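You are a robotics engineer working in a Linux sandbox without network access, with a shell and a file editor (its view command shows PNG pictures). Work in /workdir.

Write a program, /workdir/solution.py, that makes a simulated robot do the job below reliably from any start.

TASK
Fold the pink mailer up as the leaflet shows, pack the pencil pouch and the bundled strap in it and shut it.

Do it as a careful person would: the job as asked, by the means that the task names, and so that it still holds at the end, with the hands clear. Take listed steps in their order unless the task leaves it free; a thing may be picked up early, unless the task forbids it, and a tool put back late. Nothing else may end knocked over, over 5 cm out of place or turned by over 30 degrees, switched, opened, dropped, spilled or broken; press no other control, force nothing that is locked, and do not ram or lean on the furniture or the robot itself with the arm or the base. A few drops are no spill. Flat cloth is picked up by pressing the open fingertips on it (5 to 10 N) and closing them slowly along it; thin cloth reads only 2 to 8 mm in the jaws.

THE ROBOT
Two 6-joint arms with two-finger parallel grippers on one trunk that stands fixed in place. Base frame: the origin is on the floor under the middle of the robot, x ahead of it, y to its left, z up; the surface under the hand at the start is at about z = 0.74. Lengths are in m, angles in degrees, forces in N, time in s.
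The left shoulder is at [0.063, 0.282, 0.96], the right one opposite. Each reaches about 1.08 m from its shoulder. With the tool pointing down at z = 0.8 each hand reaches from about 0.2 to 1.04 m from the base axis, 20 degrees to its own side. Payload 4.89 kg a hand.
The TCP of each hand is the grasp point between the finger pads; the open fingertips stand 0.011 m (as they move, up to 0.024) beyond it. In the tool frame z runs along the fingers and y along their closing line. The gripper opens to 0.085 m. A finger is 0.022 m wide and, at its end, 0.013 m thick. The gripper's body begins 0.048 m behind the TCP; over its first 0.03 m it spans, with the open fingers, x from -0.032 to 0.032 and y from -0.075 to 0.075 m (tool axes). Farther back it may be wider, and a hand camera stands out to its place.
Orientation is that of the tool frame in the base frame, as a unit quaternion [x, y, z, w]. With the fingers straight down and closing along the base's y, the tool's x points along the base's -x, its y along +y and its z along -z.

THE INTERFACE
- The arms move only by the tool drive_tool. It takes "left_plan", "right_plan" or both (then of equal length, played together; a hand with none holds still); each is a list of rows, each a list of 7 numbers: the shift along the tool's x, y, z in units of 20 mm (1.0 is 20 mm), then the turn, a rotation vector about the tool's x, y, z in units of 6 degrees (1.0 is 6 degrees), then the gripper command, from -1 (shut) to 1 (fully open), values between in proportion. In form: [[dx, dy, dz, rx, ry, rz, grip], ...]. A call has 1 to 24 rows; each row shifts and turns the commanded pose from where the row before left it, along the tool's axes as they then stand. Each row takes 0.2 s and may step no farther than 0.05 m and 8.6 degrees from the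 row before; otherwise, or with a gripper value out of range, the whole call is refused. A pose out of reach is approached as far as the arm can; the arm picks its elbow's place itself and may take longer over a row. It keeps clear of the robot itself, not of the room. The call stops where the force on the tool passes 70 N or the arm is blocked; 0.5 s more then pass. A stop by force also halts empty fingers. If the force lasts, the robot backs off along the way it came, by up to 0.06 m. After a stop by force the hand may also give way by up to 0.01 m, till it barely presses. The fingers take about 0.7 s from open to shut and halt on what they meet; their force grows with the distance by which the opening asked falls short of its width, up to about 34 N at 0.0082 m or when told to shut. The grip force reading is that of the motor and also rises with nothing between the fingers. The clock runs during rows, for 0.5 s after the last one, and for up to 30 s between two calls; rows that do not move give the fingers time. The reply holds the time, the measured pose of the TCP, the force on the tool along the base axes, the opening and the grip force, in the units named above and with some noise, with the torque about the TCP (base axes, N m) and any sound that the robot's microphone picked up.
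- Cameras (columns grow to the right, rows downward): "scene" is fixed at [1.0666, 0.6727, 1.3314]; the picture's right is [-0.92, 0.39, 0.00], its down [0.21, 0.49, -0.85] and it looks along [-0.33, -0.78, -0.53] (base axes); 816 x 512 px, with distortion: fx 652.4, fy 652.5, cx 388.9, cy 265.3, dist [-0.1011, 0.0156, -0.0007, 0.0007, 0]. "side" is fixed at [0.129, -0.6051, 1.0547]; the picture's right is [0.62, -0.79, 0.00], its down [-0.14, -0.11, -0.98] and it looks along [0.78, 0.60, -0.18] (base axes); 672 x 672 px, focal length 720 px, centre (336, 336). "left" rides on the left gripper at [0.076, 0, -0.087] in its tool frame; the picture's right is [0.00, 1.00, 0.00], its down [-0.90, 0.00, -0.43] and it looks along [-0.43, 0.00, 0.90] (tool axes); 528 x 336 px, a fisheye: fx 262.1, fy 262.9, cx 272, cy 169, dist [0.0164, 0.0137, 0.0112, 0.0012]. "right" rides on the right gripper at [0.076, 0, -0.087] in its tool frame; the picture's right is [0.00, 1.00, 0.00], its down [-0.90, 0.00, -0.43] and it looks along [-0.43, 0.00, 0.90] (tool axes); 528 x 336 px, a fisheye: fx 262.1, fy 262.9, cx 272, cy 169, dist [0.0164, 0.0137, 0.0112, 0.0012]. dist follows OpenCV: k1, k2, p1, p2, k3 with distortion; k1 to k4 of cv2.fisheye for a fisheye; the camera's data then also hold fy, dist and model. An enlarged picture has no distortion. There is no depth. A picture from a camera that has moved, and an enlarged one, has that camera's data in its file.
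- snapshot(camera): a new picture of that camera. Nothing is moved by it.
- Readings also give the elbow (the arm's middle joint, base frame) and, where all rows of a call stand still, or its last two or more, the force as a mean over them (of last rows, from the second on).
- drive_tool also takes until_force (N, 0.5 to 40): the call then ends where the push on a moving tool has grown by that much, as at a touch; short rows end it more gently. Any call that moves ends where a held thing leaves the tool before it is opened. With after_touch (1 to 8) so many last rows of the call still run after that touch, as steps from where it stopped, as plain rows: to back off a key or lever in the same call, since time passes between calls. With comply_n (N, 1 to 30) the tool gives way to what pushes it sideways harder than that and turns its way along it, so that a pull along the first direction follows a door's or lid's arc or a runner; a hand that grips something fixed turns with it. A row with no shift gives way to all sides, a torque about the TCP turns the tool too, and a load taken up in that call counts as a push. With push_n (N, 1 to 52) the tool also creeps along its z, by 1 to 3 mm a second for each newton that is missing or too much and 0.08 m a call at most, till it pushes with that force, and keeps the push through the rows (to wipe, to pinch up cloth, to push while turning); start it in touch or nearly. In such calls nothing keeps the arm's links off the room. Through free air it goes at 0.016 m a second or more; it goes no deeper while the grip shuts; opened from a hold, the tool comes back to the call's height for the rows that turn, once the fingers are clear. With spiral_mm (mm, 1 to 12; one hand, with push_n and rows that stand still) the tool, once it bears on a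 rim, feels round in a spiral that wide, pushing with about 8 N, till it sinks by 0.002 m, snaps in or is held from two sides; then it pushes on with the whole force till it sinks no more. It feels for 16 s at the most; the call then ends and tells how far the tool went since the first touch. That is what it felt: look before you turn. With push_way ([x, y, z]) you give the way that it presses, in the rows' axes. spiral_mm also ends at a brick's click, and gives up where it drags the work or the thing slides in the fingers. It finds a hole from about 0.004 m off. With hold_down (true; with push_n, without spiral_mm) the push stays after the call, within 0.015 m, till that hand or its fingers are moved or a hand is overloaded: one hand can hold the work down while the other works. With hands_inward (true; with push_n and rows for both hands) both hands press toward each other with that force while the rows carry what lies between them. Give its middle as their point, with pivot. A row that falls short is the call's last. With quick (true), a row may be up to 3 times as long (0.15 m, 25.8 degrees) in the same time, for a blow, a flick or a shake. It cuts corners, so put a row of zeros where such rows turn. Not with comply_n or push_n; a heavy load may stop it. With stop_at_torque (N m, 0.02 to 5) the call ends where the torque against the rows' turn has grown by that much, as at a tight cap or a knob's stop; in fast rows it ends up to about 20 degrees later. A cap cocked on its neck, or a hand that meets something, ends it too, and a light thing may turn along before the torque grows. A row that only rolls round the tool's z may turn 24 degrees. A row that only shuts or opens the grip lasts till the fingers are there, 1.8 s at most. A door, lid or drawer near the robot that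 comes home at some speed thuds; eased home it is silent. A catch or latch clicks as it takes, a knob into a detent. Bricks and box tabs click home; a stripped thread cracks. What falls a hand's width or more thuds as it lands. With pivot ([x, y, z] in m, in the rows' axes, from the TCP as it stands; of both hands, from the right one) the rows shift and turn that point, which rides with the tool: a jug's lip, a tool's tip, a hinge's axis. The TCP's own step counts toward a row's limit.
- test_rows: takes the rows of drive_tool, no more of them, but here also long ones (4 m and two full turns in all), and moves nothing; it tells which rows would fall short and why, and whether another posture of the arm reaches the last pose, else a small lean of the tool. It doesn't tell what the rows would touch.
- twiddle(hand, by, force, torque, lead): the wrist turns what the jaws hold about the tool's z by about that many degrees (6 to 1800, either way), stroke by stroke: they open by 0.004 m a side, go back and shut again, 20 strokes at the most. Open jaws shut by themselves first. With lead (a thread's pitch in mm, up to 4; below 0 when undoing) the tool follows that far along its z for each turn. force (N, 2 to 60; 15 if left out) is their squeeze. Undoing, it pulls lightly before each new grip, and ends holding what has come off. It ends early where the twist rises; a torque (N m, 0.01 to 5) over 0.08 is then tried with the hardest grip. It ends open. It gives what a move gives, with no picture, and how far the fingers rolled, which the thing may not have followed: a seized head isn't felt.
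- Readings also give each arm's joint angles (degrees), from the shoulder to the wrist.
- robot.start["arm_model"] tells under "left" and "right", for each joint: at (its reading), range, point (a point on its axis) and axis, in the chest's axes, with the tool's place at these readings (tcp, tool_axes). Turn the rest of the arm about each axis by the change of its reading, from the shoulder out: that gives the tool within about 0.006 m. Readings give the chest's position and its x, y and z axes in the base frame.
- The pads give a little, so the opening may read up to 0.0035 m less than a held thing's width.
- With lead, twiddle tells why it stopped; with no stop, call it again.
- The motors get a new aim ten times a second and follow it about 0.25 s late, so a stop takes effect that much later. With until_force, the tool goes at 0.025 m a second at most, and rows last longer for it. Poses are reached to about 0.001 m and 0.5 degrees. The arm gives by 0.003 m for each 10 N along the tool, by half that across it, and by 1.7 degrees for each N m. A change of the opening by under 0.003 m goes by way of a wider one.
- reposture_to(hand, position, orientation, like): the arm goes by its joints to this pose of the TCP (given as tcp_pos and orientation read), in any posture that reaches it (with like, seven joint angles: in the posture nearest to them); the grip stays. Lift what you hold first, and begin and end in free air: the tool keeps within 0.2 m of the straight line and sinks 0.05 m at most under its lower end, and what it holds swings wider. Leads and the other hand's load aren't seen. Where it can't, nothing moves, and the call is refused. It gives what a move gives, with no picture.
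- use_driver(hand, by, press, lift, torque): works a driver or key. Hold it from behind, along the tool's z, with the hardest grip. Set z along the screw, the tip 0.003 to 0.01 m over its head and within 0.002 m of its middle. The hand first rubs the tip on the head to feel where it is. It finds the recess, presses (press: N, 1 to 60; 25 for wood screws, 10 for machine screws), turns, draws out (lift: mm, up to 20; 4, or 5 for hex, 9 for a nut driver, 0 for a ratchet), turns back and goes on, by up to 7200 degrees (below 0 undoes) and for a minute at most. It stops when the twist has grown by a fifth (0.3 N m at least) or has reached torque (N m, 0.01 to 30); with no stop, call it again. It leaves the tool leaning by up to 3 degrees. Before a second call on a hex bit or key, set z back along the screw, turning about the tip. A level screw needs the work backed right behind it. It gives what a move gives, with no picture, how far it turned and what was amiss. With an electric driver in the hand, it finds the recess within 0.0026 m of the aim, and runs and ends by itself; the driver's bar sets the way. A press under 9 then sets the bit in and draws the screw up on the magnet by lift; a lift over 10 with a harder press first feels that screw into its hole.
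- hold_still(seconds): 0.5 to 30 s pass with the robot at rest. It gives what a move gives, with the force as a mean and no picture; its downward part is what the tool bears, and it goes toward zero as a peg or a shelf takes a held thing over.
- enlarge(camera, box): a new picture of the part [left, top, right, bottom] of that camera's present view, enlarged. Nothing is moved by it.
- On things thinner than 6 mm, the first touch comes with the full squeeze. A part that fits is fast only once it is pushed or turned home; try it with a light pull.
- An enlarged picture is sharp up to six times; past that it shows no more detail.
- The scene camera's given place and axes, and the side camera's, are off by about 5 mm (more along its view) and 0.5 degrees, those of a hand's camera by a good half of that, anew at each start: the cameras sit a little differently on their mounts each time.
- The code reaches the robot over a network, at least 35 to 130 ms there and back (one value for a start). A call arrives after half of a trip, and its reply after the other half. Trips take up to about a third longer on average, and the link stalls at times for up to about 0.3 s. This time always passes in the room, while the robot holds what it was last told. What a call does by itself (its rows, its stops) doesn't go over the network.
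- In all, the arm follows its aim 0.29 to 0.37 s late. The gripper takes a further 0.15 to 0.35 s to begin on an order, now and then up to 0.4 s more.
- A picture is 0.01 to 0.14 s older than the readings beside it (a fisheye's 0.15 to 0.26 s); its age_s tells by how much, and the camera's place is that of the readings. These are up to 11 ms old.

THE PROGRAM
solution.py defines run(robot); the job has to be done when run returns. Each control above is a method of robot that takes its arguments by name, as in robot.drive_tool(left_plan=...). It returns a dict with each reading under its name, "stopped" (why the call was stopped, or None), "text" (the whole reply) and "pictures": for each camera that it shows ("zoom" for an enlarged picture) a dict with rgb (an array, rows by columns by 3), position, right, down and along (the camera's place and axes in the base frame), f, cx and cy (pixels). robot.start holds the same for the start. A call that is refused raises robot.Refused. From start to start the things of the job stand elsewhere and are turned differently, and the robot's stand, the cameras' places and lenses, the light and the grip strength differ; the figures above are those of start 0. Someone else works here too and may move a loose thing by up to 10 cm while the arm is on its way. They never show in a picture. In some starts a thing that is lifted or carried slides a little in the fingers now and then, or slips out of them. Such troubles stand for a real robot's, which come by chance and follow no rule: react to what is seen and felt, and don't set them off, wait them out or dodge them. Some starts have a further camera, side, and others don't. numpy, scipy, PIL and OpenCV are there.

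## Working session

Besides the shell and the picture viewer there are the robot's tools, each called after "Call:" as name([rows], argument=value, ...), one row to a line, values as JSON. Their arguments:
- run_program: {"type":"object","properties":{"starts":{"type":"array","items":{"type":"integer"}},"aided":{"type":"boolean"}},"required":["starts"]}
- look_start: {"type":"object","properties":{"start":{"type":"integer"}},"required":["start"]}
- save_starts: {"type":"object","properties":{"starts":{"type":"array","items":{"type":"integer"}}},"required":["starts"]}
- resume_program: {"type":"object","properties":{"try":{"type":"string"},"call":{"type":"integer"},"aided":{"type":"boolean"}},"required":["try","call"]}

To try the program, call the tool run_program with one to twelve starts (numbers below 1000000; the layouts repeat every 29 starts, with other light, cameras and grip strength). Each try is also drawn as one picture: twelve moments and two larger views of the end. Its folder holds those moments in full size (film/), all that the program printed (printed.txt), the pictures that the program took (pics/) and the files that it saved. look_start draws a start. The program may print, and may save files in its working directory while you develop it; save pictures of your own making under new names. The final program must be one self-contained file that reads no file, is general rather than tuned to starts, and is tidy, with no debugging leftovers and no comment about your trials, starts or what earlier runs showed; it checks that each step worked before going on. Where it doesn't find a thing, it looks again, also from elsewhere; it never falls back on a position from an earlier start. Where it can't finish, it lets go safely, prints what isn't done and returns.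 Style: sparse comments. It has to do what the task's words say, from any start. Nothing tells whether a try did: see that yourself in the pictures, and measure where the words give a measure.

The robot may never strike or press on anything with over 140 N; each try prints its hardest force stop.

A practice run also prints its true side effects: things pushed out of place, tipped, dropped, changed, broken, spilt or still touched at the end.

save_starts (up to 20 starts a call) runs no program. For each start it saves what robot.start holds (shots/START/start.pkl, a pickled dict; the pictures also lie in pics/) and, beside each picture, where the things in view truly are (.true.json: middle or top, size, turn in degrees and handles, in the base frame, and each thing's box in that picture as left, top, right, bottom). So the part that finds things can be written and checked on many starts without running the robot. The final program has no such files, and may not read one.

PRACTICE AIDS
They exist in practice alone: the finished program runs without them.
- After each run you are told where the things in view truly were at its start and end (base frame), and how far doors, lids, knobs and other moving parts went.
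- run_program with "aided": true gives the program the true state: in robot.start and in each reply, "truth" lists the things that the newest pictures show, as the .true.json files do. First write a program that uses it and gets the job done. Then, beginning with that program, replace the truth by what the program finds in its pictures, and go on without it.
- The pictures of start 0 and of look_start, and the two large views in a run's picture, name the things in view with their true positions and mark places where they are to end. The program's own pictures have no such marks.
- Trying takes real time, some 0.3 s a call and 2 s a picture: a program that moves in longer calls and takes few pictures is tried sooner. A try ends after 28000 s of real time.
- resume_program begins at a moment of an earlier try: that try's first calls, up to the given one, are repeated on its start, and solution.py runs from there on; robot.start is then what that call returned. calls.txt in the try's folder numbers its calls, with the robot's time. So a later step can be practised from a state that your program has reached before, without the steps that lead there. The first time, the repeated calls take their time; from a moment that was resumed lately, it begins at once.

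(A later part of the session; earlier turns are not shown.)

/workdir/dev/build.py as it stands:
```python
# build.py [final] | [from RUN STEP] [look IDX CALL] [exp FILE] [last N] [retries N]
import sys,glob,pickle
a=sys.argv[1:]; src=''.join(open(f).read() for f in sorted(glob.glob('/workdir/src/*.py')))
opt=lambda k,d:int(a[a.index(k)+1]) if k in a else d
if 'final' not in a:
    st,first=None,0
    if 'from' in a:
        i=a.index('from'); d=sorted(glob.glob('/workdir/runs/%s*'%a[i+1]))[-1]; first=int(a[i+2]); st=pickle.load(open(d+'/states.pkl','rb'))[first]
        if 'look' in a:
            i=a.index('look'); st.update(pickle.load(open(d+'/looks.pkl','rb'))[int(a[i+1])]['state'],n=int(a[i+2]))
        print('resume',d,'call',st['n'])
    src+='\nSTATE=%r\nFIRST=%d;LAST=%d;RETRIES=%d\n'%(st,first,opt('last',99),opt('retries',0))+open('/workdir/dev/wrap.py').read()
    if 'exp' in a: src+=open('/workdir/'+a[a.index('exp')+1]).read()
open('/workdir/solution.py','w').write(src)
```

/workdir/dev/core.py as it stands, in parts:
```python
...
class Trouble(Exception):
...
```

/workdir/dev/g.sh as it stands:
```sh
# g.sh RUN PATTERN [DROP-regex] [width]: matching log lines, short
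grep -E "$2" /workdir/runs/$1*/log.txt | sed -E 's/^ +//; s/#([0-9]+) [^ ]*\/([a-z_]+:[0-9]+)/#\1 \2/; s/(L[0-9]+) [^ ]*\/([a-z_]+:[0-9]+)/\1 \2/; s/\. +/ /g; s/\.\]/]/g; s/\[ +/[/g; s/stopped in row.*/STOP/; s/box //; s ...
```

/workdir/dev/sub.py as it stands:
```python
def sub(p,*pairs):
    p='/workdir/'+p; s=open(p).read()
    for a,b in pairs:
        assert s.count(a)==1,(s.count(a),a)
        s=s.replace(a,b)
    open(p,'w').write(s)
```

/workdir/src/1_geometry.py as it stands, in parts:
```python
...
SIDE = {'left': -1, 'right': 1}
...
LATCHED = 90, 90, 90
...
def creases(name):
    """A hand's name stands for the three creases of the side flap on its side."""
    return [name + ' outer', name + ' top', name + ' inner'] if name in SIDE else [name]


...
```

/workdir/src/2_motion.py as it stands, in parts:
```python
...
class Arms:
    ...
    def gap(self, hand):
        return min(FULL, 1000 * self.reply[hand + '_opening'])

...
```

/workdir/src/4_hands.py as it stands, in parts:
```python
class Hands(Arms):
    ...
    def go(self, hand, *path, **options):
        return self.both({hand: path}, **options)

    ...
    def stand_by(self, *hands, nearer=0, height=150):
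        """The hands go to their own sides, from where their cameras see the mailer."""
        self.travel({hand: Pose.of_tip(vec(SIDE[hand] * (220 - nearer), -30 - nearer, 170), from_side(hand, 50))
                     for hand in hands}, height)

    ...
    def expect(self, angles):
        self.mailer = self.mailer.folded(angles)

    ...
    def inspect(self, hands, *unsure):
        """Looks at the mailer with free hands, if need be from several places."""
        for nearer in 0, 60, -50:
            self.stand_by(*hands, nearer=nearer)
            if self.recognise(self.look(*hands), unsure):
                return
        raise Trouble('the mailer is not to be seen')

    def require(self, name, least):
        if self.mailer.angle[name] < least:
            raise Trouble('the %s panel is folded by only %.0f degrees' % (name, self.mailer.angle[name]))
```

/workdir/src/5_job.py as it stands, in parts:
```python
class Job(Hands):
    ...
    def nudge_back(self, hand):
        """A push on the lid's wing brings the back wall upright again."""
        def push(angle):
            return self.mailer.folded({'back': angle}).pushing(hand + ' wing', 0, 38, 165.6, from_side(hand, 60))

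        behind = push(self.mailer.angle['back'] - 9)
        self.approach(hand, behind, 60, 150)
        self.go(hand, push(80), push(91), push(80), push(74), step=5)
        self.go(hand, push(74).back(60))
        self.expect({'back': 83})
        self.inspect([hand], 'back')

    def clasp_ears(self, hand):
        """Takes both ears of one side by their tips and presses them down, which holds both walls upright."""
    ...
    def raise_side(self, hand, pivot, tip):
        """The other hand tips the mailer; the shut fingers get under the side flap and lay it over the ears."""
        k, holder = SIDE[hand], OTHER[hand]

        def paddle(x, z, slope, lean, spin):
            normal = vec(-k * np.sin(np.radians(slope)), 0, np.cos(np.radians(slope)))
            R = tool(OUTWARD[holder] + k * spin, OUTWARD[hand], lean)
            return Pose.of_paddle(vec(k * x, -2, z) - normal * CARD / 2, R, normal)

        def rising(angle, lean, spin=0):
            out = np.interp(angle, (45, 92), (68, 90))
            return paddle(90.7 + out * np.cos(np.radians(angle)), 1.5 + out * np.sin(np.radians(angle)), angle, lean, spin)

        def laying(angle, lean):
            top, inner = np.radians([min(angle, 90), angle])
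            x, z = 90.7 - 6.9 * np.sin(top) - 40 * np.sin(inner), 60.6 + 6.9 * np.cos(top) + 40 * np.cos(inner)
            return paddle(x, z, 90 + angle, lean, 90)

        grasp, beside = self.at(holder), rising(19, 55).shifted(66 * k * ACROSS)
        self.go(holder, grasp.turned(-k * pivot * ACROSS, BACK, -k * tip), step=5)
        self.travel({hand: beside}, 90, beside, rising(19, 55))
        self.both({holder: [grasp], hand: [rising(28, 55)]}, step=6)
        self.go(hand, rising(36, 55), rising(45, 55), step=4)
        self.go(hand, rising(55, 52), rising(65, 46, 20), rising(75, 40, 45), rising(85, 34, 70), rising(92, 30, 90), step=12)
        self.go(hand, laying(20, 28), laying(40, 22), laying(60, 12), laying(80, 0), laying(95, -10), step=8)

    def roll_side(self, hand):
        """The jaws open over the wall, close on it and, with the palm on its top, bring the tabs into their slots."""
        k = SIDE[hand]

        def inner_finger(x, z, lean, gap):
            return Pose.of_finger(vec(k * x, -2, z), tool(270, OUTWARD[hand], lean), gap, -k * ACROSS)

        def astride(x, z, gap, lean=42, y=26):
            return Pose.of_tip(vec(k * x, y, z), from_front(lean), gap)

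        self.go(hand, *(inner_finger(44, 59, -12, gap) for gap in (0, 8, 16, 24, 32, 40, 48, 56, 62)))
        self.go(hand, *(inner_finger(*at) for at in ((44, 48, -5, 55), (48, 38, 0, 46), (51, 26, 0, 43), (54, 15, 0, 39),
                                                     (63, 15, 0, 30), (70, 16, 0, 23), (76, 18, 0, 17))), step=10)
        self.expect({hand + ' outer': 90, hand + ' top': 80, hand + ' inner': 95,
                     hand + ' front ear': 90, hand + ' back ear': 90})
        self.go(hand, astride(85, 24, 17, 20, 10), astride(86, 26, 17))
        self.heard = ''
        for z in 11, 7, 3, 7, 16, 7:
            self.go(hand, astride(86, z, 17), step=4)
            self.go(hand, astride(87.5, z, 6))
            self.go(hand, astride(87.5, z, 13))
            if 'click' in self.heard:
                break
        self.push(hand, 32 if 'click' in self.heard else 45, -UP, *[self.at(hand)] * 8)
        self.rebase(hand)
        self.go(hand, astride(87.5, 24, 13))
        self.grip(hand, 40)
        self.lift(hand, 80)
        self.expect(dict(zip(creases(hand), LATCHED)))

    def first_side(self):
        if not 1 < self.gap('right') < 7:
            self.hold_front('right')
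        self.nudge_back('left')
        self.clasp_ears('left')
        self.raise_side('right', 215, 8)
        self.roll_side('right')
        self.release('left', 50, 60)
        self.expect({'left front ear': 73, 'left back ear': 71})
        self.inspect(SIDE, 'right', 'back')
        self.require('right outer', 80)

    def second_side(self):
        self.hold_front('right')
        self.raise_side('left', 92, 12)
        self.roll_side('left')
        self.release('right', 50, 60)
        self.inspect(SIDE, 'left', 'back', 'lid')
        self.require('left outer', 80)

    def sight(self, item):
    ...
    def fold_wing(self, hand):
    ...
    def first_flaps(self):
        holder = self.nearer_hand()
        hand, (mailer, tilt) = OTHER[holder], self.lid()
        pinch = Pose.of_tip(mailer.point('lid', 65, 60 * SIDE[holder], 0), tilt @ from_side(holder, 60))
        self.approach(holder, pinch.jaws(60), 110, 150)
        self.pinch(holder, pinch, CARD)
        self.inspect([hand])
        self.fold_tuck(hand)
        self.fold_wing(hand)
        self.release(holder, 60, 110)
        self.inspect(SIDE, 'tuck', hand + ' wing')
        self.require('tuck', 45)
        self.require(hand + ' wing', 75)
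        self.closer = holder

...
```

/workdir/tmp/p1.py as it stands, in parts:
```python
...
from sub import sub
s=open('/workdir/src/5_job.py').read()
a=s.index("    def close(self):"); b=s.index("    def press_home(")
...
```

```bash
cd /workdir; cat > tmp/p2.py <<'E'
import sys; sys.path.insert(0,'/workdir/dev')
from sub import sub
sub('src/5_job.py',
("""            top, inner = np.radians([min(angle, 90), angle])
            x, z = 90.7 - 6.9 * np.sin(top) - 40 * np.sin(inner), 60.6 + 6.9 * np.cos(top) + 40 * np.cos(inner)
            return paddle(x, z, 90 + angle, lean, 90)
""","""            return paddle(90.7 - 44 * np.sin(np.radians(angle)), 60.6 + 44 * np.cos(np.radians(angle)), 90 + angle, lean, 90)
"""),
("laying(20, 28), laying(40, 22), laying(60, 12), laying(80, 0), laying(95, -10), step=8)","laying(20, 28), laying(40, 20), laying(56, 12), laying(70, 4), step=8)"),
("""        self.go(hand, *(inner_finger(44, 59, -12, gap) for gap in (0, 8, 16, 24, 32, 40, 48, 56, 62)))
        self.go(hand, *(inner_finger(*at) for at in ((44, 48, -5, 55), (48, 38, 0, 46), (51, 26, 0, 43), (54, 15, 0, 39),
                                                     (63, 15, 0, 30), (70, 16, 0, 23), (76, 18, 0, 17))), step=10)
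""","""        self.go(hand, *(inner_finger(56, 76, 4, gap) for gap in range(0, 67, 6)))
        self.go(hand, *(inner_finger(*at) for at in ((55, 74, 12, 66), (54, 72, 22, 66), (53, 68, 22, 56), (51, 62, 20, 47))),
                step=6)
        self.go(hand, *(inner_finger(*at) for at in ((48, 49, 12, 47), (49, 38, 5, 45), (51, 26, 0, 43), (54, 15, 0, 39),
                                                     (63, 15, 0, 30), (70, 16, 0, 23), (76, 18, 0, 17))), step=10)
        if self.gap(hand) > 30:
            raise Trouble('the %s wall does not roll in' % hand)
"""),
("""        self.inspect(SIDE, 'right', 'back')
        self.require('right outer', 80)
""","""        self.check_side('right')
"""),
("""        self.inspect(SIDE, 'left', 'back', 'lid')
        self.require('left outer', 80)
""","""        self.check_side('left')
"""),
("""    def first_side(self):
""","""    def check_side(self, hand):
        self.inspect(SIDE, hand, 'back', 'lid')
        self.require(hand + ' outer', 80)
        self.expect(dict(zip(creases(hand), LATCHED)))

    def first_side(self):
"""),
("""        self.inspect([hand], 'back')
        self.fold_wing(hand)
""","""        self.stand_by(hand)
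        self.fold_wing(hand)
"""),
("self.inspect(SIDE, 'tuck', hand + ' wing')","self.inspect(SIDE, 'back', 'tuck', hand + ' wing')"),
)
E
python tmp/p2.py; python dev/build.py retries 0; bash dev/g.sh 066_start8 "second_wing|shut|press_home" "lfe|lbe|rfe|rbe|lo|ro|lt|rt|li|ri" | tail -32
```

```text
#292 fold_wing:1191 l [-117 87 113] w0.1 F [1 0 -0] -6.2 -3.4 y0.7 t1 | f=86 b=86 rw=90
#293 fold_wing:1192 l [-44 45 104] w0.1 F [-1 -2 1] -6.2 -1.4 y-0.6 t2 | l=-6 lw=172 rw=90
#294 fold_wing:1193 l [-144 27 133] w0.1 F [1 -1 0] -6.2 -3.4 y0.3 t1 | f=86 b=87 lw=91 rw=90
#295 second_wing:1222 r [87 -8 42] w9.6 F [0 -0 -1] -0.2 -1.4 y-0.3 t0 | f=86 b=87 lw=91 rw=90
#296 second_wing:1223 r [87 -8 43] w27.9 F [0 -0 -0] -0.2 -1.4 y-0.3 t0 | f=86 b=87 lw=91 rw=90
#297 second_wing:1223 r [87 -69 110] w27.9 F [-1 -1 -1] -0.2 -1.4 y0.0 t0 | f=86 lw=91 rw=90
#298 second_wing:1224 l [-220 -31 170] w0.1 F [0 -0 -1] -0.2 -1.4 y0.0 t0 | lw=91 rw=90
SEE #301 L33 second_wing:1224 True [0.92, 0.92] -0.6 0.3 y-0.4 t0 | lw=91(97) rw=90(84)
STEP 12 shutting the lid #301 t619
#303 shut:1247 r [95 -0 65] w0.1 F [0 1 0] -0.6 0.3 y-0.7 t0 | f=86 b=87 t=58 lw=91 rw=90
#304 shut:1247 r [97 0 59] w0.1 F [0 0 -1] -0.6 0.3 y-0.7 t0 | f=86 b=87 t=58 lw=91 rw=90  STOP
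#305 shut:1247 r [96 0 58] w0.1 F [1 -4 17] -0.6 0.3 y0.3 t0 | f=86 b=87 t=58 lw=91 rw=90
#307 shut:1249 l [-23 55 234] w32.7 F [-0 0 1] -0.6 0.3 y0.3 t0 | f=86 b=87 t=58 lw=91 rw=90
#308 shut:1249 l [-20 55 203] w32.7 F [-0 -0 -1] -1.6 1.3 y0.3 t0 | f=86 b=87 t=58 lw=91 rw=90
#309 shut:1250 l [-21 51 160] w32.9 F [1 0 4] -1.6 1.3 y0.3 t0 | f=86 b=87 t=104 lw=91 rw=90
#310 shut:1251 l [-21 -1 131] w33.0 F [-0 -0 6] -1.6 1.3 y0.3 t0 | f=86 b=89 l=31 t=110 lw=91 rw=90
#311 shut:1252 l [-20 -12 117] w32.5 F [-0 -0 2] -1.6 1.3 y0.3 t0 | f=86 l=43 t=111 lw=91 rw=90  STOP
#312 shut:1252 l [-21 -18 106] w34.0 F [2 -1 4] -1.6 1.3 y0.3 t0 | f=86 l=49 t=112 lw=91 rw=90
#313 shut:1253 l [-21 -31 79] w34.3 F [1 -1 3] -1.6 1.3 y0.3 t0 | f=86 l=71 t=104 lw=91 rw=90
#314 shut:1254 l [-21 -31 80] w31.8 F [0 1 1] -1.6 2.3 y-0.7 t0 | f=86 l=74 t=98 lw=91 rw=90  STOP
#315 shut:1254 l [-22 -33 62] w31.8 F [-1 0 7] -1.6 2.3 y-0.7 t0 | f=86 l=93 t=86 lw=91 rw=90
#316 shut:1255 l [-22 -32 152] w31.8 F [-0 1 0] -1.6 2.3 y-0.7 t0 | f=86 b=89 l=93 t=86 lw=91 rw=90
#317 shut:1256 r [96 0 129] w0.1 F [-0 0 -0] -1.6 2.3 y-0.7 t0 | f=86 l=93 t=86 lw=91 rw=90
#319 shut:1258 r [221 -29 169] w0.1 F [-0 0 -1] -1.6 2.3 y-0.7 t0 | f=86 b=89 l=93 t=86 lw=91 rw=90
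#320 press_home:1263 l [-0 -20 65] w0.0 F [1 -1 0] -1.6 2.3 y-0.7 t0 | f=86 b=89 l=93 t=86 lw=91 rw=90
#321 press_home:1263 l [0 -23 59] w0.0 F [-0 -1 1] -1.6 2.3 y-0.7 t0 | f=86 b=89 l=93 t=86 lw=91 rw=90  STOP
#322 press_home:1263 l [0 -23 58] w0.0 F [-2 -2 10] -1.6 2.3 y-0.7 t0 | f=86 b=89 l=93 t=86 lw=91 rw=90
#323 press_home:1264 l [0 -27 58] w0.0 F [-2 7 13] -1.6 0.3 y-0.7 t0 | f=86 b=91 l=91 t=88 lw=91 rw=90
#324 press_home:1266 l [-1 -31 66] w0.0 F [-0 0 0] -1.7 -0.7 y-0.7 t0 | f=86 b=91 l=91 t=88 lw=91 rw=90
#325 press_home:1267 l [0 -32 135] w0.0 F [-1 1 0] -1.7 -0.7 y-0.7 t0 | f=86 b=91 l=91 t=88 lw=91 rw=90
#327 press_home:1268 l [-221 -28 169] w0.0 F [0 -0 -0] -1.7 -0.7 y-0.7 t0 | lw=91 rw=90
SEE #330 L34 press_home:1268 True [0.8, 0.8] -1.4 -2.7 y-0.4 t0 | lw=91 rw=90
```

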